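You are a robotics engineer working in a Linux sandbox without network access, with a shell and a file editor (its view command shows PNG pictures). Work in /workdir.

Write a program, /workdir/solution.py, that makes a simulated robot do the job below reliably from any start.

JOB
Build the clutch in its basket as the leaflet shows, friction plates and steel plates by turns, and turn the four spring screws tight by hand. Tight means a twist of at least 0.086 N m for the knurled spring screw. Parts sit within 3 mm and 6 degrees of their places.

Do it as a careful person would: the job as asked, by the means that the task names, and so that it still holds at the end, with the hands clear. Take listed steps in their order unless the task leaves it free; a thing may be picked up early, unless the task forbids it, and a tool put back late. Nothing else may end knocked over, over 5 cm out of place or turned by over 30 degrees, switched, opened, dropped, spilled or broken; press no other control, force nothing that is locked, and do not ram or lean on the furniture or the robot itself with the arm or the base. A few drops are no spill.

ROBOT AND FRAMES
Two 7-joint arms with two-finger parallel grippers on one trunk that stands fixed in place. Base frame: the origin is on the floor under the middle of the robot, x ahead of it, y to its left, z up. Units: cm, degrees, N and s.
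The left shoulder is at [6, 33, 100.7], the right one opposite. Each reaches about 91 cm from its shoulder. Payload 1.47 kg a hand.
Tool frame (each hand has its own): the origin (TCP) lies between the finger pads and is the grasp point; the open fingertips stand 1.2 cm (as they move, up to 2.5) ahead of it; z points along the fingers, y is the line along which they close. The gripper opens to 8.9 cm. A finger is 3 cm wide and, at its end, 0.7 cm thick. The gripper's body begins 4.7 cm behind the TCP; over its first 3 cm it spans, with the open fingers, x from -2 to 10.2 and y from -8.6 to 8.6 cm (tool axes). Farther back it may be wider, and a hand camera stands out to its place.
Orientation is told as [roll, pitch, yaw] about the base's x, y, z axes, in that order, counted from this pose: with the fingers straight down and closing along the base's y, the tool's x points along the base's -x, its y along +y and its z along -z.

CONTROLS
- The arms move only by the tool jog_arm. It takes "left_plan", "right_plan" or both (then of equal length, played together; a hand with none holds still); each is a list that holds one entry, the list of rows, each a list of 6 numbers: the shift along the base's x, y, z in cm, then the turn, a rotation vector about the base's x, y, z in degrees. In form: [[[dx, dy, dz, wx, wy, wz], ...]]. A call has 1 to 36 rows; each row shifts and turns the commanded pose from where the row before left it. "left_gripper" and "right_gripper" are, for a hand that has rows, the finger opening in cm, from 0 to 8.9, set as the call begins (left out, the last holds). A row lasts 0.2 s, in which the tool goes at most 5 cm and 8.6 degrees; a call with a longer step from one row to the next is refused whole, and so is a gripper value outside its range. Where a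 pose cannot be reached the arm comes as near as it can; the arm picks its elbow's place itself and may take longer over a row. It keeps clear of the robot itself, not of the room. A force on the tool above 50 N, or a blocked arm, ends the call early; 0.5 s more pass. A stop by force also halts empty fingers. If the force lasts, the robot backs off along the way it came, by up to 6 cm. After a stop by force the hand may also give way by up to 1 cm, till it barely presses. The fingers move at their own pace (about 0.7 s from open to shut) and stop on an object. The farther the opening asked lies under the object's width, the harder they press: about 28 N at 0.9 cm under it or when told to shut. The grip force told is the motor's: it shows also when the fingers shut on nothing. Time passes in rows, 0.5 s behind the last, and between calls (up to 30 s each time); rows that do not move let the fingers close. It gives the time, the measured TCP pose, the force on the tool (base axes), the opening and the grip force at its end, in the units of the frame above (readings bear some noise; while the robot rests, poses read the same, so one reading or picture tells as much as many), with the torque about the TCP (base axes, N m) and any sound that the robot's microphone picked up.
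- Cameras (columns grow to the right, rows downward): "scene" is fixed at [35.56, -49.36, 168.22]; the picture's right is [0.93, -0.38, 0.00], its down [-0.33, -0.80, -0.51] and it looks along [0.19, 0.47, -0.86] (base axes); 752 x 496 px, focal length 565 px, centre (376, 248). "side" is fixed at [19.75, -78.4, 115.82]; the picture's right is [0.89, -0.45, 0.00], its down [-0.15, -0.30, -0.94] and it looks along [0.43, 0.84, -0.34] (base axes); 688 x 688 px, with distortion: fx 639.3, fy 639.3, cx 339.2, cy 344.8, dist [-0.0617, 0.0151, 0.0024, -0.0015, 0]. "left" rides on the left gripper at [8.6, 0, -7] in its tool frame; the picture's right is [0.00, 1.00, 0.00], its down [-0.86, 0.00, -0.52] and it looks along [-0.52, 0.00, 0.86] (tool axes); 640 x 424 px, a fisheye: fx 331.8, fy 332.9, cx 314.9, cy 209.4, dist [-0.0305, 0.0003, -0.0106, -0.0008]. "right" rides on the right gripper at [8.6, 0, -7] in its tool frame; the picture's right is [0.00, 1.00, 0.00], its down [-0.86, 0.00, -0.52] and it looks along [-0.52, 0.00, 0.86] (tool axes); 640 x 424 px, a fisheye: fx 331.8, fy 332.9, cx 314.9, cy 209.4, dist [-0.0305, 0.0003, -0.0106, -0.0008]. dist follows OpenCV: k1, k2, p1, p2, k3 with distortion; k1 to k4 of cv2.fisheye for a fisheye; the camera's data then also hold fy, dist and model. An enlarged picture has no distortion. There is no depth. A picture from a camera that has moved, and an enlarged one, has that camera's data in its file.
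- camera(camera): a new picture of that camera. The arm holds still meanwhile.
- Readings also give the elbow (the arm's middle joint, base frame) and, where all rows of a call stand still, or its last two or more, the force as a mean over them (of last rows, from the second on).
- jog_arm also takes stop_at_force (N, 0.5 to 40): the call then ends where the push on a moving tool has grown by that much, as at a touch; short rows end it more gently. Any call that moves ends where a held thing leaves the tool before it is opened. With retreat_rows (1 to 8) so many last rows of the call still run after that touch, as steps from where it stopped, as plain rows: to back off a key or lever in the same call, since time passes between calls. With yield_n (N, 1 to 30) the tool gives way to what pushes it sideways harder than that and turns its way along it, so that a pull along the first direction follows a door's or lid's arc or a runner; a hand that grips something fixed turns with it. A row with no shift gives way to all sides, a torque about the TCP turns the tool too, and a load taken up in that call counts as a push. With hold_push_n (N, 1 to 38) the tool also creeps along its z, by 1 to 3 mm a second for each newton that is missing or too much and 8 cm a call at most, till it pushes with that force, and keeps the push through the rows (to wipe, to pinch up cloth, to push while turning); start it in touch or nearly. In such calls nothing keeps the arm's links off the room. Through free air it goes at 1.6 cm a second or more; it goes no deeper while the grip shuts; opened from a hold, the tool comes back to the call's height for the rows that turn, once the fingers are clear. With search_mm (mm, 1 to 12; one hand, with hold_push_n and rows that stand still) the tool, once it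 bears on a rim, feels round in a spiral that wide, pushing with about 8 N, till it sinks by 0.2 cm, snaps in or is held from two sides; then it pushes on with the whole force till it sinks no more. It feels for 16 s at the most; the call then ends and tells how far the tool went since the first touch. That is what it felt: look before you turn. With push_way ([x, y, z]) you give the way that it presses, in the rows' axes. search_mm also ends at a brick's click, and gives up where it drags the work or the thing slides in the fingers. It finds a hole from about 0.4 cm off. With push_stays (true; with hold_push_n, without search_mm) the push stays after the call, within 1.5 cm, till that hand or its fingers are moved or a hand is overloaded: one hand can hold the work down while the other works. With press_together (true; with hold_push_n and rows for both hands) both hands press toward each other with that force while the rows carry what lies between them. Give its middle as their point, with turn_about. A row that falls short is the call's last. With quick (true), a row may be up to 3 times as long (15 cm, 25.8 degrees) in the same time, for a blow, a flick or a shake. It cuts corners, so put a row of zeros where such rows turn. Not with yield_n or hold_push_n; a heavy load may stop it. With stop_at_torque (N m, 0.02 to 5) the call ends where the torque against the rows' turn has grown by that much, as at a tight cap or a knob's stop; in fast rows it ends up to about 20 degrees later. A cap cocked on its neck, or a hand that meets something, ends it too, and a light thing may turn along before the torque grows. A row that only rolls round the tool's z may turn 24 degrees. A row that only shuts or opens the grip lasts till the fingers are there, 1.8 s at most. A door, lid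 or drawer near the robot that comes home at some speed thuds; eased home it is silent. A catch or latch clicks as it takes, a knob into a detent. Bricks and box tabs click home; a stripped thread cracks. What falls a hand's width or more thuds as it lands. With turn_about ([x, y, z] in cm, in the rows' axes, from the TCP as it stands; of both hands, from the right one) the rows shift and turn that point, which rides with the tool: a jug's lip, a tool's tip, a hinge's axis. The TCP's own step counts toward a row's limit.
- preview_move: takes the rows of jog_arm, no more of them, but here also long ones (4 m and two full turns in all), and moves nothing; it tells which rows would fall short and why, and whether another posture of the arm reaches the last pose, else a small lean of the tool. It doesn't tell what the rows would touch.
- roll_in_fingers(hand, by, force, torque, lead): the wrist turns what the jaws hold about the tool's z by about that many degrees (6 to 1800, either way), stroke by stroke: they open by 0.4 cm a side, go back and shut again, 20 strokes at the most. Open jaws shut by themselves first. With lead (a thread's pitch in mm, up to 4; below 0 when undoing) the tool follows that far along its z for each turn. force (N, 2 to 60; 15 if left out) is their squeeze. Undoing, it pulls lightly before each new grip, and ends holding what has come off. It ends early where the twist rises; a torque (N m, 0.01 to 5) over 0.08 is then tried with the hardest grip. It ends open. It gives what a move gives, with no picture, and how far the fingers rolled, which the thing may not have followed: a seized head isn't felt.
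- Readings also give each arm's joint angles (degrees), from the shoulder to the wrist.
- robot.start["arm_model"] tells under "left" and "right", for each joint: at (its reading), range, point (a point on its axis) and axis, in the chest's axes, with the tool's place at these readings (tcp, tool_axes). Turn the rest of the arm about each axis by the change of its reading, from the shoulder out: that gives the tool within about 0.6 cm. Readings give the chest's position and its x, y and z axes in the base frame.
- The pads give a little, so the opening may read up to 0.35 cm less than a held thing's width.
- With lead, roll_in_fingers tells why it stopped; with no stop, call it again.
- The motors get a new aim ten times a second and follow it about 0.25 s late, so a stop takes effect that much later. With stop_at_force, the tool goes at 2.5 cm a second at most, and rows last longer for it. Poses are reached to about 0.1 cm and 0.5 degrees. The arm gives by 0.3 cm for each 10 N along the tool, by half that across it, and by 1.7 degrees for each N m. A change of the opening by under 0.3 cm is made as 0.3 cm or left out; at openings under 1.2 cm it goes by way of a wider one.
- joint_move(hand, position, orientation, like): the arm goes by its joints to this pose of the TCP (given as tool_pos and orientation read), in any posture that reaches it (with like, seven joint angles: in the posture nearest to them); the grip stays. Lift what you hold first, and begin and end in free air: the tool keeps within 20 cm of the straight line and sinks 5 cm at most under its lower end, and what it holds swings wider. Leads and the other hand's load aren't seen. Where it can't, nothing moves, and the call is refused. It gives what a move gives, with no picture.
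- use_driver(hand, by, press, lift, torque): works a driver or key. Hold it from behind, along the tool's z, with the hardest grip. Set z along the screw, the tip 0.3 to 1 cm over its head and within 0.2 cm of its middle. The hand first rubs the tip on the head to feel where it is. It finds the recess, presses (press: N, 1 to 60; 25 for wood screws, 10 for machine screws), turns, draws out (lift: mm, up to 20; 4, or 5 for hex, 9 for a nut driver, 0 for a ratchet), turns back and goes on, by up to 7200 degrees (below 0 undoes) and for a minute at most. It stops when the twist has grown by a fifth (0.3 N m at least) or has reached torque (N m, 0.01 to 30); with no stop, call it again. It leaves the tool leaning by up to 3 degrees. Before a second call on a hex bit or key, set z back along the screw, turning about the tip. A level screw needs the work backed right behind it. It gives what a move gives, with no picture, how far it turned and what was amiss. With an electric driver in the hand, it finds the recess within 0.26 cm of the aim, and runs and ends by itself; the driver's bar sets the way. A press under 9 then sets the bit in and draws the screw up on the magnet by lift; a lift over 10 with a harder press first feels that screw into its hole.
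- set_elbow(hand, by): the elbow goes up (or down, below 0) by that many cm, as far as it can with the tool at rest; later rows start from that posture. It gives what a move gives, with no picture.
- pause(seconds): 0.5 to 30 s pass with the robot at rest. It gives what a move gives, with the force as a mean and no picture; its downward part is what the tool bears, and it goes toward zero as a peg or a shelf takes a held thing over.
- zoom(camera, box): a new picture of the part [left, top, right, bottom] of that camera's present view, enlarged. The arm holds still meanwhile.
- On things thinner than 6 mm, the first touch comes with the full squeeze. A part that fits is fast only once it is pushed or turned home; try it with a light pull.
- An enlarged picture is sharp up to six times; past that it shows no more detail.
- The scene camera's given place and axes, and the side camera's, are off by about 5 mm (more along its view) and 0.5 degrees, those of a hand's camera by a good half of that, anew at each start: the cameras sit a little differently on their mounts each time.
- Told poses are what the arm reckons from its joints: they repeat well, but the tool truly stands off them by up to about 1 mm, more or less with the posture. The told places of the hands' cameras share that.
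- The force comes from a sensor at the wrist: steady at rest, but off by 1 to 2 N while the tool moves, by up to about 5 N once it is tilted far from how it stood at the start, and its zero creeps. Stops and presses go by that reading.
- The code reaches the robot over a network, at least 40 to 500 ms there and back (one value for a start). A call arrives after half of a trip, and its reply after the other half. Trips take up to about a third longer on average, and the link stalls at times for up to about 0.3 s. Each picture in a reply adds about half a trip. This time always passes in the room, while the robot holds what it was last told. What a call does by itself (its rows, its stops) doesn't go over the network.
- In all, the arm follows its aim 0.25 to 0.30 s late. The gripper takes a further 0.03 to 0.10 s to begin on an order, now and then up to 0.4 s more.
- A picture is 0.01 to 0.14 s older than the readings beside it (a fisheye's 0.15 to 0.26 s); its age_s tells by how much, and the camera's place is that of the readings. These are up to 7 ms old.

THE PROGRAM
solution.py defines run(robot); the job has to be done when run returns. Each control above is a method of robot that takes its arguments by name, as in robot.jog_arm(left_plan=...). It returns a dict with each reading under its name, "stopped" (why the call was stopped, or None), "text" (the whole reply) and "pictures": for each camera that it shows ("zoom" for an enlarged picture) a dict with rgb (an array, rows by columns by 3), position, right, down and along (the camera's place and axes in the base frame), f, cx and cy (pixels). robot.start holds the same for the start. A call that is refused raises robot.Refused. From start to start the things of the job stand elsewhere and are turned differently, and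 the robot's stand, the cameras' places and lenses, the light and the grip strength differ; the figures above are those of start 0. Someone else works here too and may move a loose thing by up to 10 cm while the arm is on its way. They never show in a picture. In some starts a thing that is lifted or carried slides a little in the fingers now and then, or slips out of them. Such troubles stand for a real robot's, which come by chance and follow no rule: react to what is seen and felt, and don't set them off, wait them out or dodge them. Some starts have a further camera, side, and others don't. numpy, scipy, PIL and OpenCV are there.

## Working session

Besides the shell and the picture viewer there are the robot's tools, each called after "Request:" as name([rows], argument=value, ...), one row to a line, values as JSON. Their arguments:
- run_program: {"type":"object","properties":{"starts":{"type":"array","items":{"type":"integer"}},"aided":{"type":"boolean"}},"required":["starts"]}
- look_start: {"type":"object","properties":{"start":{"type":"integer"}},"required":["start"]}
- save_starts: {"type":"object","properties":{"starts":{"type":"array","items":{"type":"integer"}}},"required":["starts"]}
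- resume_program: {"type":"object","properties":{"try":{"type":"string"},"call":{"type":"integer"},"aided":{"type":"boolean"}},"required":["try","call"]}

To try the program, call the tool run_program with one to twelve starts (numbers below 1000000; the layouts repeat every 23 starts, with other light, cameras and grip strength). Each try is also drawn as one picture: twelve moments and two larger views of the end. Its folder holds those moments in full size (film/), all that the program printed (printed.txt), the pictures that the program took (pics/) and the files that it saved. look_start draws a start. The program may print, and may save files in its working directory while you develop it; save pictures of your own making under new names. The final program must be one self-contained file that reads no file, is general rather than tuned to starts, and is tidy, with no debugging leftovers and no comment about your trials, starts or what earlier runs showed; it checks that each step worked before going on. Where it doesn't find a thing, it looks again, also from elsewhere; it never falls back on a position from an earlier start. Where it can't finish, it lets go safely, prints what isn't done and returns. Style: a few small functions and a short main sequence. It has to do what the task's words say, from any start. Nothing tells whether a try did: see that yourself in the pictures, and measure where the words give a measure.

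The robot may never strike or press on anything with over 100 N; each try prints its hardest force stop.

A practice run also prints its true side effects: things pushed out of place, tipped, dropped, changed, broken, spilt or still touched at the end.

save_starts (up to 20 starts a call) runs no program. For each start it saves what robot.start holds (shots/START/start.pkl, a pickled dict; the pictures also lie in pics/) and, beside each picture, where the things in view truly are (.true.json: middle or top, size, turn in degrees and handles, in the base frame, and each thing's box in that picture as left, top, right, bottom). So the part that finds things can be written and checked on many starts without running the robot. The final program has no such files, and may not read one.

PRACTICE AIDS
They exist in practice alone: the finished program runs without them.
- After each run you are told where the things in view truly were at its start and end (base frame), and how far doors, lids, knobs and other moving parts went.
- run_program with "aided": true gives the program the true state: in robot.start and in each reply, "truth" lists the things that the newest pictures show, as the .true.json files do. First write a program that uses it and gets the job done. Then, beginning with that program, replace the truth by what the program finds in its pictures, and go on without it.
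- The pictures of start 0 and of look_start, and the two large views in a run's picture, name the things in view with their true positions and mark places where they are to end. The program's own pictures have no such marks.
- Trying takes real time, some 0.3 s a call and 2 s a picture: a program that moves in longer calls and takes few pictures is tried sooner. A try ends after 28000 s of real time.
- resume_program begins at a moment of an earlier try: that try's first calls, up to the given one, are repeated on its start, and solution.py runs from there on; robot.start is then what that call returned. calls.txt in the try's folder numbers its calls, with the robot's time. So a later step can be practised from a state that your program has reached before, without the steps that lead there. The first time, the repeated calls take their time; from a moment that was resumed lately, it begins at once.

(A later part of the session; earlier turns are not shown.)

Request:
run_program(starts=[100,101,102,103,104,105,106,107,108,109,110,111])

```text
start 100: the program ran to its end; ended at 1834 s after 525 calls; force stops 0; side effects: none; picture: runs/041_start100/film.png
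truly, at the start (base frame, cm): brown friction plate middle [53.8, 22.4, 75.5], turned -89.0 degrees; plain steel plate middle [53.7, -21.6, 75.5], turned -71.0 degrees; brown friction plate middle [53.6, 37.8, 75.5], turned -71.0 degrees; plain steel plate middle [55.7, -36.4, 75.5], turned -49.0 degrees; brown friction plate middle [70.0, 18.3, 75.5], turned -54.0 degrees; red pressure plate middle [68.9, 42.4, 75.9], turned -114.0 degrees; clutch spring middle [64.1, -21.3, 75.1], turned 16.0 degrees; clutch spring middle [70.1, -22.9, 75.1], turned 133.0 degrees; clutch spring middle [66.9, -31.7, 75.1], turned -108.0 degrees; clutch spring middle [79.2, -42.0, 75.1], turned 153.0 degrees; knurled spring screw middle [65.9, -13.6, 75.0], turned 137.0 degrees; knurled spring screw middle [82.8, -26.2, 75.0], turned -107.0 degrees; knurled spring screw middle [76.3, -28.0, 76.0], turned -91.0 degrees; knurled spring screw middle [73.0, -39.2, 75.0], turned -69.0 degrees; wooden plate rest middle [54.7, -29.0, 74.7], turned -82.0 degrees; wooden plate rest middle [53.7, 30.1, 74.7], turned -89.0 degrees
truly, at the end (base frame, cm): brown friction plate middle [64.0, -1.1, 78.2], turned -90.0 degrees; plain steel plate middle [64.0, -1.0, 78.0], turned -60.0 degrees; brown friction plate middle [64.0, -0.9, 78.6], turned -90.0 degrees; plain steel plate middle [63.9, -1.0, 78.4], turned -60.0 degrees; brown friction plate middle [64.0, -1.1, 77.7], turned -45.0 degrees; red pressure plate middle [64.0, -1.1, 79.8], turned 180.0 degrees; clutch spring middle [65.9, -2.9, 80.7], turned 41.0 degrees; clutch spring middle [62.1, -3.0, 80.7], turned 154.0 degrees; clutch spring middle [62.1, 0.9, 80.7], turned -79.0 degrees; clutch spring middle [65.9, 0.8, 80.7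], turned -175.0 degrees; knurled spring screw middle [62.1, 0.9, 81.6], turned 121.0 degrees; knurled spring screw middle [65.9, -2.9, 81.6], turned 23.0 degrees; knurled spring screw middle [65.9, 0.9, 81.6], turned -70.0 degrees; knurled spring screw middle [62.1, -2.9, 81.6], turned -131.0 degrees; wooden plate rest middle [53.7, 30.1, 74.7], turned -89.0 degrees; wooden plate rest middle [54.7, -29.0, 74.7], turned -82.0 degrees
The clutch is built and its four screws are tight.

start 101: the program ran to its end; ended at 1842 s after 525 calls; force stops 0; side effects: none; picture: runs/041_start101/film.png
truly, at the start (base frame, cm): brown friction plate middle [52.4, 26.0, 75.5], turned -97.0 degrees; plain steel plate middle [52.9, -17.5, 75.5], turned -66.0 degrees; brown friction plate middle [54.3, 41.2, 75.5], turned -79.0 degrees; plain steel plate middle [56.2, -32.1, 75.5], turned -44.0 degrees; brown friction plate middle [70.0, 23.3, 75.5], turned -54.0 degrees; red pressure plate middle [70.3, 45.5, 76.0], turned 58.0 degrees; clutch spring middle [56.8, -7.5, 75.1], turned 167.0 degrees; clutch spring middle [67.4, -12.0, 75.1], turned -106.0 degrees; clutch spring middle [64.8, -18.3, 75.1], turned 136.0 degrees; clutch spring middle [66.9, -26.0, 75.1], turned 97.0 degrees; knurled spring screw middle [76.1, -7.3, 75.0], turned -33.0 degrees; knurled spring screw middle [74.5, -20.8, 76.0], turned -90.0 degrees; knurled spring screw middle [74.5, -25.2, 76.0], turned -90.0 degrees; knurled spring screw middle [70.7, -31.0, 75.0], turned -170.0 degrees; wooden plate rest middle [54.5, -24.8, 74.7], turned -77.0 degrees; wooden plate rest middle [53.4, 33.6, 74.7], turned -97.0 degrees
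truly, at the end (base frame, cm): brown friction plate middle [64.0, 4.0, 78.2], turned -90.0 degrees; plain steel plate middle [64.0, 3.9, 78.4], turned -60.0 degrees; brown friction plate middle [64.0, 4.0, 78.6], turned -90.0 degrees; plain steel plate middle [64.0, 3.9, 78.0], turned -59.0 degrees; brown friction plate middle [64.1, 3.9, 77.7], turned -45.0 degrees; red pressure plate middle [64.0, 4.0, 79.8], turned 0.0 degrees; clutch spring middle [65.9, 5.9, 80.7], turned 173.0 degrees; clutch spring middle [62.2, 5.8, 80.7], turned -76.0 degrees; clutch spring middle [66.0, 2.1, 80.7], turned 153.0 degrees; clutch spring middle [62.1, 2.1, 80.7], turned 114.0 degrees; knurled spring screw middle [65.9, 2.1, 81.6], turned 175.0 degrees; knurled spring screw middle [65.9, 5.9, 81.6], turned -30.0 degrees; knurled spring screw middle [62.1, 5.9, 81.6], turned -18.0 degrees; knurled spring screw middle [62.1, 2.1, 81.6], turned -17.0 degrees; wooden plate rest middle [53.4, 33.6, 74.7], turned -97.0 degrees; wooden plate rest middle [54.5, -24.8, 74.7], turned -77.0 degrees
The clutch is built and its four screws are tight.

start 102: the program ran to its end; ended at 1822 s after 562 calls; force stops 0; side effects: none; picture: runs/041_start102/film.png
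truly, at the start (base frame, cm): brown friction plate middle [52.2, 28.4, 75.5], turned -102.0 degrees; plain steel plate middle [58.9, -17.7, 75.5], turned -88.0 degrees; brown friction plate middle [55.5, 43.4, 75.5], turned -84.0 degrees; plain steel plate middle [56.6, -32.5, 75.5], turned -66.0 degrees; brown friction plate middle [70.0, 23.3, 75.5], turned -54.0 degrees; red pressure plate middle [70.4, 41.6, 76.4], turned -74.0 degrees; clutch spring middle [76.2, 0.7, 75.1], turned 180.0 degrees; clutch spring middle [70.6, -20.5, 75.1], turned 168.0 degrees; clutch spring middle [67.9, -29.5, 75.1], turned -37.0 degrees; clutch spring middle [67.5, -24.4, 75.1], turned 169.0 degrees; knurled spring screw middle [75.1, -21.3, 76.0], turned -90.0 degrees; knurled spring screw middle [86.3, -21.4, 75.0], turned 74.0 degrees; knurled spring screw middle [75.1, -30.1, 76.0], turned -90.0 degrees; knurled spring screw middle [78.6, -36.2, 75.0], turned -123.0 degrees; wooden plate rest middle [57.8, -25.1, 74.7], turned -99.0 degrees; wooden plate rest middle [53.8, 35.9, 74.7], turned -102.0 degrees
truly, at the end (base frame, cm): brown friction plate middle [64.0, 4.0, 78.6], turned -90.0 degrees; plain steel plate middle [64.0, 4.0, 78.0], turned -61.0 degrees; brown friction plate middle [64.0, 4.0, 78.2], turned -90.0 degrees; plain steel plate middle [64.1, 3.9, 78.4], turned -60.0 degrees; brown friction plate middle [64.1, 4.0, 77.7], turned -45.0 degrees; red pressure plate middle [63.9, 4.0, 79.8], turned -90.0 degrees; clutch spring middle [65.9, 5.9, 80.7], turned 178.0 degrees; clutch spring middle [65.9, 2.1, 80.7], turned -163.0 degrees; clutch spring middle [62.1, 5.8, 80.7], turned -5.0 degrees; clutch spring middle [62.1, 2.0, 80.7], turned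 -164.0 degrees; knurled spring screw middle [62.1, 5.9, 81.6], turned -20.0 degrees; knurled spring screw middle [65.9, 2.1, 81.6], turned -99.0 degrees; knurled spring screw middle [65.9, 5.9, 81.6], turned -19.0 degrees; knurled spring screw middle [62.1, 2.1, 81.6], turned -70.0 degrees; wooden plate rest middle [53.8, 35.9, 74.7], turned -102.0 degrees; wooden plate rest middle [57.8, -25.1, 74.7], turned -99.0 degrees
no friction plate is to be seen where it can be gripped; looking again
The clutch is built and its four screws are tight.

start 103: the program ran to its end; ended at 1847 s after 537 calls; force stops 0; side effects: none; picture: runs/041_start103/film.png
truly, at the start (base frame, cm): brown friction plate middle [48.5, 34.0, 75.5], turned -108.0 degrees; plain steel plate middle [53.2, -10.0, 75.5], turned -90.0 degrees; brown friction plate middle [53.2, 48.7, 75.5], turned -90.0 degrees; plain steel plate middle [50.4, -24.8, 75.5], turned -68.0 degrees; brown friction plate middle [63.2, 29.2, 75.5], turned -72.0 degrees; red pressure plate middle [64.7, 48.4, 76.0], turned 177.0 degrees; clutch spring middle [63.1, -5.8, 75.1], turned -37.0 degrees; clutch spring middle [64.9, -14.7, 75.1], turned -97.0 degrees; clutch spring middle [63.0, -24.1, 75.1], turned -76.0 degrees; clutch spring middle [63.0, -36.7, 75.1], turned -63.0 degrees; knurled spring screw middle [70.1, -4.4, 75.0], turned 127.0 degrees; knurled spring screw middle [78.0, -17.6, 75.0], turned -6.0 degrees; knurled spring screw middle [69.5, -20.2, 76.0], turned -90.0 degrees; knurled spring screw middle [77.3, -25.5, 75.0], turned -34.0 degrees; wooden plate rest middle [51.8, -17.4, 74.7], turned -101.0 degrees
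truly, at the end (base frame, cm): brown friction plate middle [59.0, 8.9, 78.6], turned -90.0 degrees; plain steel plate middle [59.0, 9.1, 78.0], turned -59.0 degrees; brown friction plate middle [59.0, 9.0, 77.7], turned -90.0 degrees; plain steel plate middle [59.0, 9.0, 78.4], turned -60.0 degrees; brown friction plate middle [59.0, 8.9, 78.2], turned -45.0 degrees; red pressure plate middle [59.0, 9.0, 79.8], turned 90.0 degrees; clutch spring middle [57.1, 11.0, 80.7], turned -18.0 degrees; clutch spring middle [57.1, 7.2, 80.7], turned -76.0 degrees; clutch spring middle [61.0, 7.1, 80.7], turned -40.0 degrees; clutch spring middle [60.9, 11.0, 80.7], turned -17.0 degrees; knurled spring screw middle [57.1, 7.1, 81.6], turned -73.0 degrees; knurled spring screw middle [57.1, 10.9, 81.6], turned 148.0 degrees; knurled spring screw middle [60.9, 10.9, 81.6], turned -38.0 degrees; knurled spring screw middle [60.9, 7.1, 81.6], turned 141.0 degrees; wooden plate rest middle [50.9, 41.3, 74.7], turned -108.0 degrees; wooden plate rest middle [65.6, 36.5, 74.7], turned -108.0 degrees
The clutch is built and its four screws are tight.

start 104: the program ran to its end; ended at 2028 s after 566 calls; force stops 0; side effects: none; picture: runs/041_start104/film.png
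truly, at the start (base frame, cm): brown friction plate middle [48.8, 39.4, 75.5], turned -100.0 degrees; plain steel plate middle [48.1, -3.1, 75.5], turned -75.0 degrees; brown friction plate middle [51.5, 54.6, 75.5], turned -82.0 degrees; plain steel plate middle [49.2, -18.0, 75.5], turned -53.0 degrees; brown friction plate middle [64.1, 36.7, 75.5], turned -64.0 degrees; red pressure plate middle [61.1, 61.9, 75.8], turned -32.0 degrees; clutch spring middle [60.3, -9.7, 75.1], turned 161.0 degrees; clutch spring middle [64.3, -11.8, 75.1], turned 78.0 degrees; clutch spring middle [64.3, -5.2, 75.1], turned -70.0 degrees; clutch spring middle [74.5, -22.6, 75.1], turned -17.0 degrees; knurled spring screw middle [62.8, -0.1, 75.0], turned -69.0 degrees; knurled spring screw middle [77.7, -11.0, 75.0], turned 84.0 degrees; knurled spring screw middle [79.4, -16.3, 75.0], turned -26.0 degrees; knurled spring screw middle [81.0, -26.5, 75.0], turned 42.0 degrees; wooden plate rest middle [48.6, -10.5, 74.7], turned -86.0 degrees; wooden plate rest middle [50.2, 47.0, 74.7], turned -100.0 degrees
truly, at the end (base frame, cm): brown friction plate middle [59.0, 14.0, 78.6], turned -90.0 degrees; plain steel plate middle [59.0, 14.1, 78.4], turned -60.0 degrees; brown friction plate middle [59.0, 14.0, 77.7], turned -90.0 degrees; plain steel plate middle [59.0, 14.0, 78.0], turned -60.0 degrees; brown friction plate middle [59.0, 14.1, 78.2], turned -45.0 degrees; red pressure plate middle [59.0, 14.0, 79.8], turned -90.0 degrees; clutch spring middle [57.1, 12.2, 80.7], turned 176.0 degrees; clutch spring middle [60.9, 12.1, 80.7], turned 95.0 degrees; clutch spring middle [57.1, 16.0, 80.7], turned -61.0 degrees; clutch spring middle [60.9, 15.9, 80.7], turned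 13.0 degrees; knurled spring screw middle [57.1, 12.1, 81.6], turned -48.0 degrees; knurled spring screw middle [60.9, 12.1, 81.6], turned 11.0 degrees; knurled spring screw middle [57.1, 15.9, 81.6], turned 164.0 degrees; knurled spring screw middle [60.9, 15.9, 81.6], turned -43.0 degrees; wooden plate rest middle [50.2, 47.0, 74.7], turned -100.0 degrees; wooden plate rest middle [65.5, 44.2, 74.7], turned -100.0 degrees
The clutch is built and its four screws are tight.

start 105: the program ran to its end; ended at 2004 s after 585 calls; force stops 0; side effects: none; picture: runs/041_start105/film.png
truly, at the start (base frame, cm): brown friction plate middle [53.1, 37.0, 75.5], turned -96.0 degrees; plain steel plate middle [52.5, -8.7, 75.5], turned -67.0 degrees; brown friction plate middle [54.5, 52.4, 75.5], turned -78.0 degrees; plain steel plate middle [55.7, -23.4, 75.5], turned -45.0 degrees; brown friction plate middle [68.5, 35.3, 75.5], turned -60.0 degrees; red pressure plate middle [63.4, 45.1, 76.1], turned 61.0 degrees; clutch spring middle [71.0, 3.6, 75.1], turned -50.0 degrees; clutch spring middle [63.3, -9.7, 75.1], turned -25.0 degrees; clutch spring middle [67.8, -20.3, 75.1], turned -88.0 degrees; clutch spring middle [75.7, -26.2, 75.1], turned 62.0 degrees; knurled spring screw middle [64.6, -1.9, 75.0], turned 151.0 degrees; knurled spring screw middle [84.5, -11.8, 75.0], turned -74.0 degrees; knurled spring screw middle [70.3, -11.6, 75.0], turned 96.0 degrees; knurled spring screw middle [81.6, -21.1, 75.0], turned -35.0 degrees; wooden plate rest middle [54.1, -16.1, 74.7], turned -78.0 degrees; wooden plate rest middle [53.9, 44.6, 74.7], turned -96.0 degrees
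truly, at the end (base frame, cm): brown friction plate middle [64.0, 14.0, 78.2], turned -90.0 degrees; plain steel plate middle [63.9, 13.9, 78.0], turned -90.0 degrees; brown friction plate middle [64.0, 13.9, 78.6], turned -90.0 degrees; plain steel plate middle [64.0, 13.9, 78.4], turned 120.0 degrees; brown friction plate middle [64.0, 14.0, 77.7], turned -45.0 degrees; red pressure plate middle [64.0, 14.0, 79.8], turned -1.0 degrees; clutch spring middle [65.9, 12.1, 80.7], turned -38.0 degrees; clutch spring middle [62.1, 12.1, 80.7], turned -10.0 degrees; clutch spring middle [62.1, 15.8, 80.7], turned -62.0 degrees; clutch spring middle [65.9, 15.8, 80.7], turned 94.0 degrees; knurled spring screw middle [65.9, 12.1, 81.6], turned -133.0 degrees; knurled spring screw middle [62.1, 15.9, 81.6], turned 140.0 degrees; knurled spring screw middle [62.1, 12.1, 81.6], turned -91.0 degrees; knurled spring screw middle [65.9, 15.9, 81.6], turned 129.0 degrees; wooden plate rest middle [53.9, 44.6, 74.7], turned -96.0 degrees; wooden plate rest middle [69.3, 43.0, 74.7], turned -96.0 degrees
The clutch is built and its four screws are tight.

start 106: the program ran to its end; ended at 1879 s after 568 calls; force stops 0; side effects: none; picture: runs/041_start106/film.png
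truly, at the start (base frame, cm): brown friction plate middle [52.2, 23.5, 75.5], turned -91.0 degrees; plain steel plate middle [58.3, -17.4, 75.5], turned -92.0 degrees; brown friction plate middle [52.3, 38.9, 75.5], turned -73.0 degrees; plain steel plate middle [54.9, -32.0, 75.5], turned -70.0 degrees; brown friction plate middle [70.0, 23.3, 75.5], turned -54.0 degrees; red pressure plate middle [69.3, 34.7, 76.4], turned 2.0 degrees; clutch spring middle [69.2, -12.0, 75.1], turned -96.0 degrees; clutch spring middle [67.7, -19.2, 75.1], turned 140.0 degrees; clutch spring middle [69.1, -24.0, 75.1], turned -97.0 degrees; clutch spring middle [67.4, -31.2, 75.1], turned -1.0 degrees; knurled spring screw middle [75.2, -9.4, 75.0], turned -104.0 degrees; knurled spring screw middle [74.5, -20.8, 76.0], turned -90.0 degrees; knurled spring screw middle [83.3, -23.6, 75.0], turned -65.0 degrees; knurled spring screw middle [73.5, -36.2, 75.0], turned -85.0 degrees; wooden plate rest middle [56.6, -24.7, 74.7], turned -103.0 degrees; wooden plate rest middle [52.2, 31.2, 74.7], turned -91.0 degrees
truly, at the end (base frame, cm): brown friction plate middle [64.0, 4.0, 78.6], turned -90.0 degrees; plain steel plate middle [64.0, 4.0, 78.4], turned -61.0 degrees; brown friction plate middle [64.0, 4.0, 77.7], turned -90.0 degrees; plain steel plate middle [64.1, 4.0, 78.0], turned -60.0 degrees; brown friction plate middle [64.0, 3.9, 78.2], turned -45.0 degrees; red pressure plate middle [64.0, 4.0, 79.8], turned 0.0 degrees; clutch spring middle [65.9, 5.9, 80.7], turned -84.0 degrees; clutch spring middle [62.1, 2.1, 80.7], turned 158.0 degrees; clutch spring middle [66.0, 2.0, 80.7], turned -73.0 degrees; clutch spring middle [62.1, 5.9, 80.7], turned 25.0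 degrees; knurled spring screw middle [62.1, 5.9, 81.6], turned -36.0 degrees; knurled spring screw middle [65.9, 5.9, 81.6], turned -26.0 degrees; knurled spring screw middle [65.9, 2.1, 81.6], turned -158.0 degrees; knurled spring screw middle [62.1, 2.1, 81.6], turned -48.0 degrees; wooden plate rest middle [52.2, 31.2, 74.7], turned -91.0 degrees; wooden plate rest middle [56.6, -24.7, 74.7], turned -103.0 degrees
The clutch is built and its four screws are tight.

start 107: the program ran to its end; ended at 2097 s after 585 calls; force stops 0; side effects: none; picture: runs/041_start107/film.png
truly, at the start (base frame, cm): brown friction plate middle [45.5, 30.6, 75.5], turned -90.0 degrees; plain steel plate middle [43.1, -9.9, 75.5], turned -74.0 degrees; brown friction plate middle [45.5, 46.0, 75.5], turned -72.0 degrees; plain steel plate middle [44.3, -24.8, 75.5], turned -52.0 degrees; brown friction plate middle [60.0, 28.3, 75.5], turned -54.0 degrees; red pressure plate middle [62.7, 41.0, 76.4], turned -47.0 degrees; clutch spring middle [55.9, -8.5, 75.1], turned -115.0 degrees; clutch spring middle [54.0, -13.6, 75.1], turned 16.0 degrees; clutch spring middle [59.8, -17.0, 75.1], turned -121.0 degrees; clutch spring middle [74.5, -28.9, 75.1], turned 112.0 degrees; knurled spring screw middle [66.0, -2.0, 75.0], turned -106.0 degrees; knurled spring screw middle [64.5, -15.8, 76.0], turned -90.0 degrees; knurled spring screw middle [64.5, -20.2, 76.0], turned -90.0 degrees; knurled spring screw middle [80.6, -18.4, 75.0], turned 104.0 degrees; wooden plate rest middle [45.5, 38.3, 74.7], turned -90.0 degrees; wooden plate rest middle [43.7, -17.4, 74.7], turned -85.0 degrees
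truly, at the end (base frame, cm): brown friction plate middle [54.0, 9.0, 78.6], turned -90.0 degrees; plain steel plate middle [54.0, 9.0, 78.4], turned -61.0 degrees; brown friction plate middle [54.1, 9.1, 78.2], turned -90.0 degrees; plain steel plate middle [54.0, 8.9, 78.0], turned -60.0 degrees; brown friction plate middle [54.0, 8.9, 77.7], turned -45.0 degrees; red pressure plate middle [54.0, 9.0, 79.8], turned -91.0 degrees; clutch spring middle [52.0, 10.9, 80.7], turned -100.0 degrees; clutch spring middle [55.9, 7.1, 80.7], turned 29.0 degrees; clutch spring middle [52.0, 7.1, 80.7], turned -92.0 degrees; clutch spring middle [56.0, 10.9, 80.7], turned 151.0 degrees; knurled spring screw middle [55.9, 7.1, 81.6], turned 12.0 degrees; knurled spring screw middle [52.1, 10.9, 81.6], turned -20.0 degrees; knurled spring screw middle [55.9, 10.9, 81.6], turned -26.0 degrees; knurled spring screw middle [52.1, 7.1, 81.6], turned 21.0 degrees; wooden plate rest middle [45.5, 38.3, 74.7], turned -90.0 degrees; wooden plate rest middle [60.0, 36.0, 74.7], turned -90.0 degrees
the arm was stopped on its way; looking again
The clutch is built and its four screws are tight.

start 108: the program ran to its end; ended at 2025 s after 588 calls; force stops 0; side effects: none; picture: runs/041_start108/film.png
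truly, at the start (base frame, cm): brown friction plate middle [53.9, 27.9, 75.5], turned -89.0 degrees; plain steel plate middle [52.7, -13.4, 75.5], turned -74.0 degrees; brown friction plate middle [53.5, 43.4, 75.6], turned -71.0 degrees; plain steel plate middle [54.1, -28.3, 75.5], turned -52.0 degrees; brown friction plate middle [69.4, 28.2, 75.5], turned -53.0 degrees; red pressure plate middle [63.7, 39.2, 76.5], turned -6.0 degrees; clutch spring middle [64.5, -14.3, 75.1], turned 117.0 degrees; clutch spring middle [72.1, -10.2, 75.1], turned -72.0 degrees; clutch spring middle [70.7, -27.1, 75.1], turned 60.0 degrees; clutch spring middle [66.9, -22.8, 75.1], turned 137.0 degrees; knurled spring screw middle [73.8, -6.8, 75.3], turned -40.0 degrees; knurled spring screw middle [76.0, -24.2, 76.0], turned -87.0 degrees; knurled spring screw middle [76.2, -28.6, 76.0], turned -87.0 degrees; knurled spring screw middle [88.4, -27.5, 75.0], turned -129.0 degrees; wooden plate rest middle [53.8, 35.6, 74.7], turned -89.0 degrees; wooden plate rest middle [69.3, 35.9, 74.7], turned -89.0 degrees
truly, at the end (base frame, cm): brown friction plate middle [64.0, 3.9, 78.2], turned -90.0 degrees; plain steel plate middle [64.0, 4.0, 78.4], turned -60.0 degrees; brown friction plate middle [63.9, 4.0, 78.6], turned -90.0 degrees; plain steel plate middle [63.9, 4.0, 78.0], turned -60.0 degrees; brown friction plate middle [64.0, 4.1, 77.7], turned -45.0 degrees; red pressure plate middle [64.0, 4.0, 79.8], turned -90.0 degrees; clutch spring middle [62.2, 5.9, 80.7], turned 131.0 degrees; clutch spring middle [66.0, 5.9, 80.7], turned -82.0 degrees; clutch spring middle [65.9, 2.1, 80.7], turned 86.0 degrees; clutch spring middle [62.1, 2.1, 80.7], turned 157.0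 degrees; knurled spring screw middle [65.9, 2.1, 81.6], turned -178.0 degrees; knurled spring screw middle [65.9, 5.9, 81.6], turned -26.0 degrees; knurled spring screw middle [62.1, 5.9, 81.6], turned -7.0 degrees; knurled spring screw middle [62.1, 2.1, 81.6], turned -62.0 degrees; wooden plate rest middle [53.8, 35.6, 74.7], turned -89.0 degrees; wooden plate rest middle [69.3, 35.9, 74.7], turned -89.0 degrees
The clutch is built and its four screws are tight.

start 109: the program ran to its end; ended at 1797 s after 539 calls; force stops 0; side effects: none; picture: runs/041_start109/film.png
truly, at the start (base frame, cm): brown friction plate middle [44.7, 23.0, 75.5], turned -96.0 degrees; plain steel plate middle [43.6, -20.0, 75.5], turned -81.0 degrees; brown friction plate middle [46.4, 38.3, 75.5], turned -78.0 degrees; plain steel plate middle [43.0, -35.0, 75.5], turned -59.0 degrees; brown friction plate middle [60.1, 21.2, 75.5], turned -60.0 degrees; red pressure plate middle [57.8, 46.5, 75.8], turned 123.0 degrees; clutch spring middle [56.3, -16.5, 75.1], turned -76.0 degrees; clutch spring middle [53.6, -26.5, 75.1], turned -105.0 degrees; clutch spring middle [58.5, -26.3, 75.1], turned 149.0 degrees; clutch spring middle [59.9, -38.8, 75.1], turned -14.0 degrees; knurled spring screw middle [65.7, -18.9, 76.0], turned -90.0 degrees; knurled spring screw middle [65.7, -23.3, 76.0], turned -90.0 degrees; knurled spring screw middle [76.3, -27.7, 75.0], turned -8.0 degrees; knurled spring screw middle [72.0, -34.8, 75.0], turned 53.0 degrees; wooden plate rest middle [43.3, -27.5, 74.7], turned -92.0 degrees; leaflet middle [78.9, -1.0, 87.3], turned -90.0 degrees
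truly, at the end (base frame, cm): brown friction plate middle [54.0, -1.1, 78.2], turned -90.0 degrees; plain steel plate middle [54.0, -1.0, 78.0], turned -60.0 degrees; brown friction plate middle [54.0, -0.9, 78.6], turned -90.0 degrees; plain steel plate middle [54.0, -1.1, 78.4], turned -60.0 degrees; brown friction plate middle [54.0, -1.1, 77.7], turned -135.0 degrees; red pressure plate middle [53.9, -1.0, 79.8], turned 90.0 degrees; clutch spring middle [52.1, 0.9, 80.7], turned -50.0 degrees; clutch spring middle [52.0, -2.9, 80.7], turned -77.0 degrees; clutch spring middle [55.9, -2.9, 80.7], turned 169.0 degrees; clutch spring middle [55.9, 0.9, 80.7], turned 20.0 degrees; knurled spring screw middle [52.1, 0.9, 81.6], turned -108.0 degrees; knurled spring screw middle [55.9, 0.9, 81.6], turned -46.0 degrees; knurled spring screw middle [52.1, -2.9, 81.6], turned -106.0 degrees; knurled spring screw middle [55.9, -2.9, 81.6], turned -67.0 degrees; wooden plate rest middle [45.5, 30.6, 74.7], turned -96.0 degrees; wooden plate rest middle [43.3, -27.5, 74.7], turned -92.0 degrees
The clutch is built and its four screws are tight.

start 110: the program ran to its end; ended at 1894 s after 525 calls; force stops 0; side effects: none; picture: runs/041_start110/film.png
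truly, at the start (base frame, cm): brown friction plate middle [47.7, 31.1, 75.5], turned -98.0 degrees; plain steel plate middle [53.0, -9.3, 75.5], turned -82.0 degrees; brown friction plate middle [49.7, 46.4, 75.5], turned -80.0 degrees; plain steel plate middle [52.1, -24.2, 75.5], turned -60.0 degrees; brown friction plate middle [65.0, 33.3, 75.5], turned -54.0 degrees; red pressure plate middle [65.4, 50.1, 76.4], turned 95.0 degrees; clutch spring middle [63.0, -5.4, 75.1], turned 161.0 degrees; clutch spring middle [63.6, -9.8, 75.1], turned -151.0 degrees; clutch spring middle [75.4, -15.6, 75.1], turned -79.0 degrees; clutch spring middle [75.3, -29.3, 75.1], turned 169.0 degrees; knurled spring screw middle [66.4, 0.9, 75.0], turned -167.0 degrees; knurled spring screw middle [80.5, -14.4, 75.0], turned 71.0 degrees; knurled spring screw middle [63.8, -23.8, 75.0], turned 138.0 degrees; knurled spring screw middle [75.5, -22.2, 75.0], turned 133.0 degrees; wooden plate rest middle [52.6, -16.8, 74.7], turned -93.0 degrees; wooden plate rest middle [48.7, 38.8, 74.7], turned -98.0 degrees
truly, at the end (base frame, cm): brown friction plate middle [58.9, 14.0, 78.6], turned -90.0 degrees; plain steel plate middle [59.0, 13.9, 78.4], turned -59.0 degrees; brown friction plate middle [59.0, 14.0, 77.7], turned -90.0 degrees; plain steel plate middle [59.0, 13.9, 78.0], turned -60.0 degrees; brown friction plate middle [58.9, 14.0, 78.2], turned -45.0 degrees; red pressure plate middle [59.0, 14.0, 79.8], turned 0.0 degrees; clutch spring middle [60.9, 12.1, 80.7], turned 173.0 degrees; clutch spring middle [57.0, 12.1, 80.7], turned -136.0 degrees; clutch spring middle [57.1, 15.9, 80.7], turned -58.0 degrees; clutch spring middle [60.9, 15.9, 80.7], turned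 -155.0 degrees; knurled spring screw middle [60.9, 12.1, 81.6], turned -59.0 degrees; knurled spring screw middle [60.9, 15.9, 81.6], turned 3.0 degrees; knurled spring screw middle [57.1, 12.1, 81.6], turned -58.0 degrees; knurled spring screw middle [57.1, 15.9, 81.6], turned -166.0 degrees; wooden plate rest middle [48.7, 38.8, 74.7], turned -98.0 degrees; wooden plate rest middle [65.0, 41.0, 74.7], turned -90.0 degrees
The clutch is built and its four screws are tight.

start 111: the program ran to its end; ended at 1973 s after 575 calls; force stops 0; side effects: none; picture: runs/041_start111/film.png
truly, at the start (base frame, cm): brown friction plate middle [48.4, 21.4, 75.5], turned -89.0 degrees; plain steel plate middle [49.3, -19.2, 75.5], turned -82.0 degrees; brown friction plate middle [48.2, 36.8, 75.5], turned -71.0 degrees; plain steel plate middle [48.5, -34.2, 75.5], turned -60.0 degrees; brown friction plate middle [65.0, 23.3, 75.5], turned -54.0 degrees; red pressure plate middle [66.6, 44.9, 76.2], turned -151.0 degrees; clutch spring middle [60.1, -9.4, 75.1], turned 134.0 degrees; clutch spring middle [52.7, -8.8, 75.1], turned -70.0 degrees; clutch spring middle [58.9, -28.4, 75.1], turned -100.0 degrees; clutch spring middle [73.3, -38.4, 75.1], turned 162.0 degrees; knurled spring screw middle [71.9, -1.0, 75.0], turned 43.0 degrees; knurled spring screw middle [79.1, -17.8, 75.0], turned 104.0 degrees; knurled spring screw middle [83.9, -24.2, 75.0], turned 36.0 degrees; knurled spring screw middle [63.1, -33.6, 75.0], turned -120.0 degrees; wooden plate rest middle [48.3, 29.1, 74.7], turned -89.0 degrees; wooden plate rest middle [48.9, -26.7, 74.7], turned -93.0 degrees
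truly, at the end (base frame, cm): brown friction plate middle [59.0, 3.9, 78.6], turned -90.0 degrees; plain steel plate middle [58.9, 4.0, 78.0], turned -60.0 degrees; brown friction plate middle [59.0, 4.0, 77.7], turned -90.0 degrees; plain steel plate middle [59.1, 3.9, 78.4], turned -60.0 degrees; brown friction plate middle [59.0, 3.9, 78.2], turned -45.0 degrees; red pressure plate middle [59.0, 4.0, 79.8], turned -180.0 degrees; clutch spring middle [60.9, 2.0, 80.7], turned 135.0 degrees; clutch spring middle [57.1, 5.8, 80.7], turned -61.0 degrees; clutch spring middle [57.1, 2.1, 80.7], turned -74.0 degrees; clutch spring middle [60.9, 5.9, 80.7], turned -152.0 degrees; knurled spring screw middle [60.9, 2.1, 81.6], turned -63.0 degrees; knurled spring screw middle [60.9, 5.9, 81.6], turned -166.0 degrees; knurled spring screw middle [57.1, 2.1, 81.6], turned -77.0 degrees; knurled spring screw middle [57.1, 5.9, 81.6], turned 157.0 degrees; wooden plate rest middle [48.3, 29.1, 74.7], turned -89.0 degrees; wooden plate rest middle [48.9, -26.7, 74.7], turned -93.0 degrees
The clutch is built and its four screws are tight.
```

```bash
cd /workdir; ls runs/041_start102 runs/041_start102/film; cat runs/041_start102/printed.txt; awk '{printf "%s:%s:%s ", $1,$2,substr($4,1,3)}' runs/041_start102/calls.txt | cut -c1-3500; echo; ls runs/041_start102/pics | head -150 | tr '\n' ' '
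```

```text
runs/041_start102:
calls.txt
film
film.png
pics
printed.txt
solution.py

runs/041_start102/film:
00_0s.png
01_53s.png
02_120s.png
03_173s.png
04_248s.png
05_353s.png
06_547s.png
07_753s.png
08_994s.png
09_1228s.png
10_1572s.png
11_1822s.png
no friction plate is to be seen where it can be gripped; looking again
The clutch is built and its four screws are tight.
1:10.3:jog 2:12.9:jog 3:14.3:set 4:20.5:jog 5:21.7:set 6:21.7:zoo 7:26.8:jog 8:27.9:set 9:27.9:zoo 10:35.8:jog 11:37.0:jog 12:37.9:set 13:37.9:zoo 14:43.0:jog 15:43.0:zoo 16:46.5:jog 17:46.5:zoo 18:53.5:jog 19:53.5:cam 20:57.2:jog 21:62.8:jog 22:62.8:zoo 23:67.9:jog 24:68.8:set 25:68.8:zoo 26:76.7:jog 27:77.9:jog 28:77.9:zoo 29:83.0:jog 30:83.0:zoo 31:86.5:jog 32:87.5:set 33:87.5:zoo 34:94.1:jog 35:94.2:cam 36:98.3:jog 37:101.9:jog 38:102.0:cam 39:105.8:jog 40:105.8:zoo 41:110.3:jog 42:111.4:set 43:111.5:zoo 44:112.1:cam 45:115.8:jog 46:115.8:zoo 47:120.2:jog 48:121.2:jog 49:124.0:jog 50:124.1:zoo 51:127.0:jog 52:127.1:zoo 53:129.0:jog 54:132.7:jog 55:134.2:jog 56:137.0:jog 57:140.2:jog 58:140.3:zoo 59:144.5:jog 60:145.4:set 61:145.5:zoo 62:146.6:cam 63:151.4:jog 64:155.4:jog 65:155.5:cam 66:159.1:jog 67:159.1:zoo 68:164.0:jog 69:164.0:zoo 70:164.7:cam 71:168.3:jog 72:168.6:zoo 73:172.8:jog 74:173.8:jog 75:176.6:jog 76:176.6:zoo 77:181.0:jog 78:181.1:zoo 79:183.2:jog 80:186.8:jog 81:187.8:jog 82:190.6:jog 83:194.1:jog 84:195.2:set 85:195.2:zoo 86:199.0:jog 87:199.1:zoo 88:200.2:cam 89:206.0:jog 90:207.3:set 91:210.9:jog 92:210.9:cam 93:214.6:jog 94:214.6:zoo 95:219.8:jog 96:219.9:zoo 97:220.5:cam 98:224.4:jog 99:224.5:zoo 100:228.9:jog 101:229.9:jog 102:232.7:jog 103:232.7:zoo 104:237.1:jog 105:237.2:zoo 106:239.1:jog 107:242.9:jog 108:244.8:jog 109:247.7:jog 110:250.8:jog 111:250.9:zoo 112:254.9:jog 113:256.1:set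 114:256.2:zoo 115:257.4:cam 116:262.5:jog 117:267.7:jog 118:267.7:zoo 119:271.6:jog 120:271.6:zoo 121:272.4:cam 122:276.4:jog 123:276.4:zoo 124:280.3:jog 125:280.3:zoo 126:281.5:cam 127:285.2:jog 128:286.1:set 129:286.1:cam 130:289.8:jog 131:290.7:set 132:290.7:zoo 133:296.0:jog 134:296.9:set 135:296.9:zoo 136:297.6:cam 137:301.3:jog 138:302.1:set 139:302.2:zoo 140:306.4:jog 141:307.4:jog 142:310.2:jog 143:310.3:zoo 144:314.4:jog 145:314.5:zoo 146:316.4:jog 147:320.0:jog 148:321.6:jog 149:324.4:jog 150:328.0:jog 151:328.1:zoo 152:331.9:jog 153:332.8:set 154:332.8:zoo 155:334.0:cam 156:339.8:jog 157:340.9:set 158:344.5:jog 159:344.5:cam 160:348.2:jog 161:348.2:zoo 162:353.4:jog 163:353.5:zoo 164:354.2:cam 165:358.0:jog 166:358.1:zoo 167:362.5:jog 168:363.5:jog 169:366.3:jog 170:366.3:zoo 171:370.1:jog 172:370.2:zoo 173:372.3:jog 174:376.0:jog 175:377.0:jog 176:379.8:jog 177:383.0:jog 178:383.0:zoo 179:387.1:jog 180:387.1:zoo 181:388.4:cam 182:391.8:jog 183:391.9:cam 184:395.7:jog 185:395.7:zoo 186:400.2:jog 187:401.1:set 188:401.1:zoo 189:402.5:cam 190:405.8:jog 191:405.8:zoo 192:410.2:jog 193:411.2:jog 194:414.0:jog 195:414.0:zoo 196:418.2:jog 197:418.3:zoo 198:420.4:jog 199:424.1:jog 200:425.1:jog 201:427.9:jog 202:431.2:jog 203:431.2:zoo 204:435.3:jog 205:436.2:set 206:436.2:zoo 207:438.3:cam 208:443.1:jog 209:447.1:jog 210:448.0:set 211:448.1:cam 212:453.3:jog 213:453.4:zoo 214:457.4:jog 215:458.6:set 216:458.6:zoo 217:459.9:cam 218:463.1:jog 219:463.1:zoo 220:468.2:jog 221:469.2:jog 222:471.9:jog 223:474.9:jog 224:477.0:jog 225:480.6:jog 226:481.6:jog 227:484.4:jog 228:487.4:jog 229:487.5:zoo 230:491.7:jog 231:491.8:zoo 232:493.1:cam 233:497.1:jog 234:497.1:cam 235:500.8:jog 236:500.8:zoo 237:505.9:jog 238:507.1:set 239:507.1:zoo 240:508.3:cam 241:513.0:jog 242:513.1:zoo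 243:518.1:jog 244:519.1:jog 245:521.9:jog 246:525.8:jog 247:527.5:jog 248:531.3:jog 249:532.3:jog 250:535.1:jog 251:538.1:jog 252:538.2:zoo 253:542.4:jog 254:542.5:zoo 255:543.6:cam 256:547.5:jog 257:547.5:cam 258:551.3:jog 259:551.4:zoo 260:556.2:jog 261:

000_left.json 000_left.png 000_right.json 000_right.png 000_scene.json 000_scene.png 000_side.json 000_side.png 008_zoom.json 008_zoom.png 012_zoom.json 012_zoom.png 017_zoom.json 017_zoom.png 020_zoom.json 020_zoom.png 022_zoom.json 022_zoom.png 025_left.json 025_left.png 029_zoom.json 029_zoom.png 033_zoom.json 033_zoom.png 037_zoom.json 037_zoom.png 040_zoom.json 040_zoom.png 043_zoom.json 043_zoom.png 046_right.json 046_right.png 050_left.json 050_left.png 052_zoom.json 052_zoom.png 056_zoom.json 056_zoom.png 057_left.json 057_left.png 059_zoom.json 059_zoom.png 064_zoom.json 064_zoom.png 067_zoom.json 067_zoom.png 074_zoom.json 074_zoom.png 078_zoom.json 078_zoom.png 079_left.json 079_left.png 083_right.json 083_right.png 085_zoom.json 085_zoom.png 088_zoom.json 088_zoom.png 089_right.json 089_right.png 091_zoom.json 091_zoom.png 096_zoom.json 096_zoom.png 098_zoom.json 098_zoom.png 107_zoom.json 107_zoom.png 109_zoom.json 109_zoom.png 110_right.json 110_right.png 115_left.json 115_left.png 117_zoom.json 117_zoom.png 120_zoom.json 120_zoom.png 121_left.json 121_left.png 123_zoom.json 123_zoom.png 128_zoom.json 128_zoom.png 130_zoom.json 130_zoom.png 137_zoom.json 137_zoom.png 140_zoom.json 140_zoom.png 141_left.json 141_left.png 145_zoom.json 145_zoom.png 147_zoom.json 147_zoom.png 148_right.json 148_right.png 151_zoom.json 151_zoom.png 153_zoom.json 153_zoom.png 154_right.json 154_right.png 157_right.json 157_right.png 160_zoom.json 160_zoom.png 164_zoom.json 164_zoom.png 165_right.json 165_right.png 168_zoom.json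 168_zoom.png 172_zoom.json 172_zoom.png 175_zoom.json 175_zoom.png 181_zoom.json 181_zoom.png 185_zoom.json 185_zoom.png 186_right.json 186_right.png 190_left.json 190_left.png 192_zoom.json 192_zoom.png 195_zoom.json 195_zoom.png 196_left.json 196_left.png 198_zoom.json 198_zoom.png 202_zoom.json 202_zoom.png 204_zoom.json 204_zoom.png 211_zoom.json 211_zoom.png 213_zoom.json 213_zoom.png 214_left.json 214_left.png 216_left.json 216_left.png 219_zoom.json 219_zoom.png 222_zoom.json 222_zoom.png 
```

View /workdir/runs/041_start102/film.png

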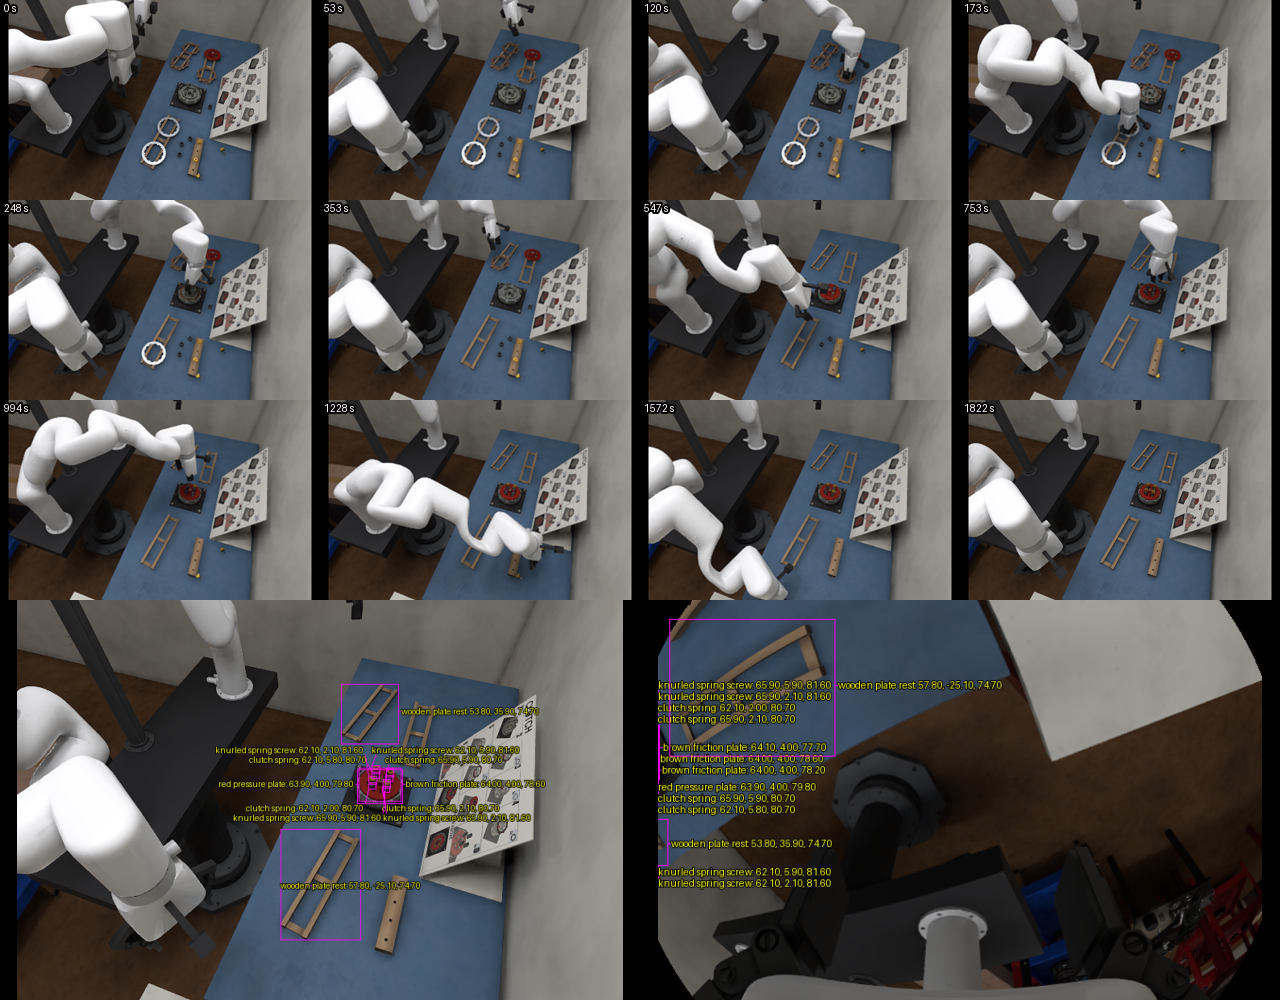

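```bash
cd /workdir && dev/py - <<'E'
from PIL import Image
import numpy as np
fs=['130','137','140','145','147','151','153']
ims=[np.array(Image.open(f'runs/041_start102/pics/{f}_zoom.png').convert('RGB').resize((480,480))) for f in fs]
ims.append(ims[0]*0)
Image.fromarray(np.vstack([np.hstack(ims[:4]),np.hstack(ims[4:])])).save('/tmp/a.png')
E
awk '{printf "%s:%s:%s ", $1,$2,substr($4,1,3)}' runs/041_start107/calls.txt | cut -c2500-8000
```

```text
.1:jog 190:474.4:zoo 191:476.8:cam 192:482.1:jog 193:487.0:jog 194:487.3:cam 195:492.9:jog 196:493.3:zoo 197:498.4:jog 198:499.6:set 199:500.0:zoo 200:501.6:cam 201:506.2:jog 202:506.5:zoo 203:511.9:jog 204:513.1:jog 205:516.2:jog 206:520.7:jog 207:523.0:jog 208:527.1:jog 209:528.4:jog 210:531.5:jog 211:534.8:jog 212:536.0:set 213:536.3:zoo 214:541.2:jog 215:541.5:zoo 216:543.0:cam 217:547.9:jog 218:548.2:cam 219:552.5:jog 220:553.6:set 221:553.9:zoo 222:559.6:jog 223:561.2:set 224:561.5:zoo 225:563.1:cam 226:567.8:jog 227:569.0:set 228:569.3:zoo 229:575.1:jog 230:576.4:jog 231:579.5:jog 232:582.6:jog 233:584.7:jog 234:588.8:jog 235:590.1:jog 236:593.2:jog 237:596.5:jog 238:596.8:zoo 239:601.6:jog 240:602.8:set 241:603.2:zoo 242:604.8:cam 243:609.5:jog 244:610.8:set 245:611.1:cam 246:615.4:jog 247:616.5:set 248:616.9:zoo 249:622.7:jog 250:624.8:set 251:627.3:joi 252:627.7:zoo 253:629.2:cam 254:634.0:jog 255:634.4:zoo 256:640.0:jog 257:641.3:jog 258:644.4:jog 259:647.5:jog 260:649.8:jog 261:653.9:jog 262:655.1:jog 263:658.2:jog 264:661.6:jog 265:662.7:set 266:663.1:zoo 267:667.9:jog 268:668.3:zoo 269:669.7:cam 270:674.4:jog 271:674.7:cam 272:679.1:jog 273:680.2:set 274:680.6:zoo 275:686.4:jog 276:687.8:set 277:688.1:zoo 278:689.6:cam 279:694.0:jog 280:694.3:zoo 281:700.0:jog 282:701.3:jog 283:704.4:jog 284:708.0:jog 285:710.3:jog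 286:714.3:jog 287:715.6:jog 288:718.7:jog 289:722.2:jog 290:722.5:zoo 291:727.5:jog 292:727.9:zoo 293:729.4:cam 294:734.2:jog 295:734.5:zoo 296:739.4:jog 297:740.6:set 298:741.0:zoo 299:742.5:cam 300:747.4:jog 301:747.7:zoo 302:752.5:jog 303:752.9:zoo 304:754.4:cam 305:759.3:jog 306:759.6:zoo 307:764.5:jog 308:764.8:zoo 309:766.3:cam 310:771.2:jog 311:771.5:zoo 312:776.6:jog 313:776.9:zoo 314:778.5:cam 315:783.0:jog 316:784.5:set 317:784.9:cam 318:789.7:jog 319:790.0:zoo 320:795.7:jog 321:797.4:set 322:797.7:zoo 323:799.7:cam 324:804.3:jog 325:804.6:zoo 326:809.9:jog 327:811.2:jog 328:814.3:jog 329:818.2:jog 330:820.3:jog 331:824.4:jog 332:825.6:jog 333:828.7:jog 334:832.2:jog 335:832.5:zoo 336:837.2:jog 337:837.5:zoo 338:839.7:cam 339:847.0:jog 340:848.6:set 341:853.9:jog 342:858.4:jog 343:920.4:rol 344:996.5:rol 345:1007.7:rol 346:1008.9:jog 347:1012.0:jog 348:1018.5:jog 349:1018.9:zoo 350:1023.9:jog 351:1024.3:zoo 352:1026.2:cam 353:1031.3:jog 354:1032.5:set 355:1032.8:zoo 356:1038.0:jog 357:1038.4:zoo 358:1039.9:cam 359:1045.1:jog 360:1045.5:zoo 361:1050.5:jog 362:1050.9:zoo 363:1052.3:cam 364:1057.6:jog 365:1058.8:set 366:1059.1:zoo 367:1064.4:jog 368:1064.7:zoo 369:1066.2:cam 370:1071.3:jog 371:1076.2:jog 372:1076.5:cam 373:1081.3:jog 374:1081.6:zoo 375:1087.1:jog 376:1088.4:set 377:1088.7:zoo 378:1090.8:cam 379:1095.4:jog 380:1095.7:zoo 381:1101.1:jog 382:1102.4:jog 383:1105.5:jog 384:1109.4:jog 385:1111.7:jog 386:1115.6:jog 387:1116.8:jog 388:1120.0:jog 389:1123.5:jog 390:1123.8:zoo 391:1128.6:jog 392:1129.0:zoo 393:1131.1:cam 394:1134.9:jog 395:1139.3:jog 396:1201.0:rol 397:1276.8:rol 398:1288.2:rol 399:1289.5:jog 400:1292.6:jog 401:1298.1:jog 402:1299.2:set 403:1299.6:zoo 404:1304.4:jog 405:1304.8:zoo 406:1306.8:cam 407:1311.7:jog 408:1312.9:set 409:1313.2:zoo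 410:1318.1:jog 411:1318.4:zoo 412:1319.9:cam 413:1324.8:jog 414:1326.0:set 415:1326.3:zoo 416:1331.4:jog 417:1331.7:zoo 418:1333.3:cam 419:1337.8:jog 420:1338.1:cam 421:1343.5:jog 422:1343.8:zoo 423:1348.9:jog 424:1350.8:set 425:1351.1:zoo 426:1353.2:cam 427:1359.4:jog 428:1360.6:set 429:1366.7:jog 430:1367.1:zoo 431:1372.1:jog 432:1373.7:set 433:1374.1:zoo 434:1376.3:cam 435:1381.7:jog 436:1386.7:jog 437:1387.0:cam 438:1394.9:jog 439:1395.2:zoo 440:1400.8:jog 441:1402.1:jog 442:1405.2:jog 443:1407.7:jog 444:1409.0:jog 445:1412.1:jog 446:1416.2:jog 447:1417.4:set 448:1417.8:zoo 449:1422.6:jog 450:1423.0:zoo 451:1430.8:jog 452:1432.0:set 453:1438.3:jog 454:1439.5:set 455:1439.8:zoo 456:1444.9:jog 457:1446.1:set 458:1446.4:zoo 459:1453.1:jog 460:1454.2:set 461:1459.1:jog 462:1459.5:cam 463:1464.5:jog 464:1464.8:zoo 465:1470.3:jog 466:1472.0:set 467:1472.3:zoo 468:1474.6:cam 469:1479.9:jog 470:1481.1:set 471:1481.4:cam 472:1490.5:jog 473:1490.8:zoo 474:1496.3:jog 475:1497.6:jog 476:1500.7:jog 477:1506.8:jog 478:1508.4:set 479:1510.7:jog 480:1515.5:jog 481:1516.8:jog 482:1519.8:jog 483:1523.7:jog 484:1524.1:zoo 485:1530.2:jog 486:1530.5:zoo 487:1532.7:cam 488:1537.0:jog 489:1537.3:zoo 490:1543.0:jog 491:1544.3:jog 492:1547.3:jog 493:1553.7:jog 494:1555.2:set 495:1557.5:jog 496:1561.4:jog 497:1562.6:jog 498:1565.7:jog 499:1570.8:jog 500:1571.2:zoo 501:1575.8:jog 502:1577.0:set 503:1577.3:zoo 504:1579.4:cam 505:1586.5:jog 506:1588.2:set 507:1593.7:jog 508:1595.0:set 509:1599.5:jog 510:1661.3:rol 511:1736.0:rol 512:1747.9:rol 513:1749.1:jog 514:1752.2:jog 515:1758.5:jog 516:1758.8:zoo 517:1763.9:jog 518:1764.2:zoo 519:1766.3:cam 520:1771.3:jog 521:1772.5:set 522:1772.8:zoo 523:1778.1:jog 524:1778.5:zoo 525:1780.0:cam 526:1785.1:jog 527:1790.0:jog 528:1790.3:cam 529:1794.2:jog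 530:1794.5:cam 531:1799.3:jog 532:1799.6:zoo 533:1803.1:jog 534:1803.4:zoo 535:1805.4:cam 536:1811.4:jog 537:1811.7:cam 538:1820.6:jog 539:1820.9:zoo 540:1826.3:jog 541:1827.8:jog 542:1830.9:jog 543:1838.4:jog 544:1839.8:set 545:1842.1:jog 546:1846.2:jog 547:1847.5:jog 548:1850.6:jog 549:1856.7:jog 550:1857.0:zoo 551:1862.8:jog 552:1863.2:zoo 553:1865.5:cam 554:1869.9:jog 555:1870.2:zoo 556:1876.2:jog 557:1877.5:jog 558:1880.5:jog 559:1886.7:jog 560:1888.8:set 561:1891.1:jog 562:1895.0:jog 563:1896.3:jog 564:1899.4:jog 565:1904.5:jog 566:1904.
```

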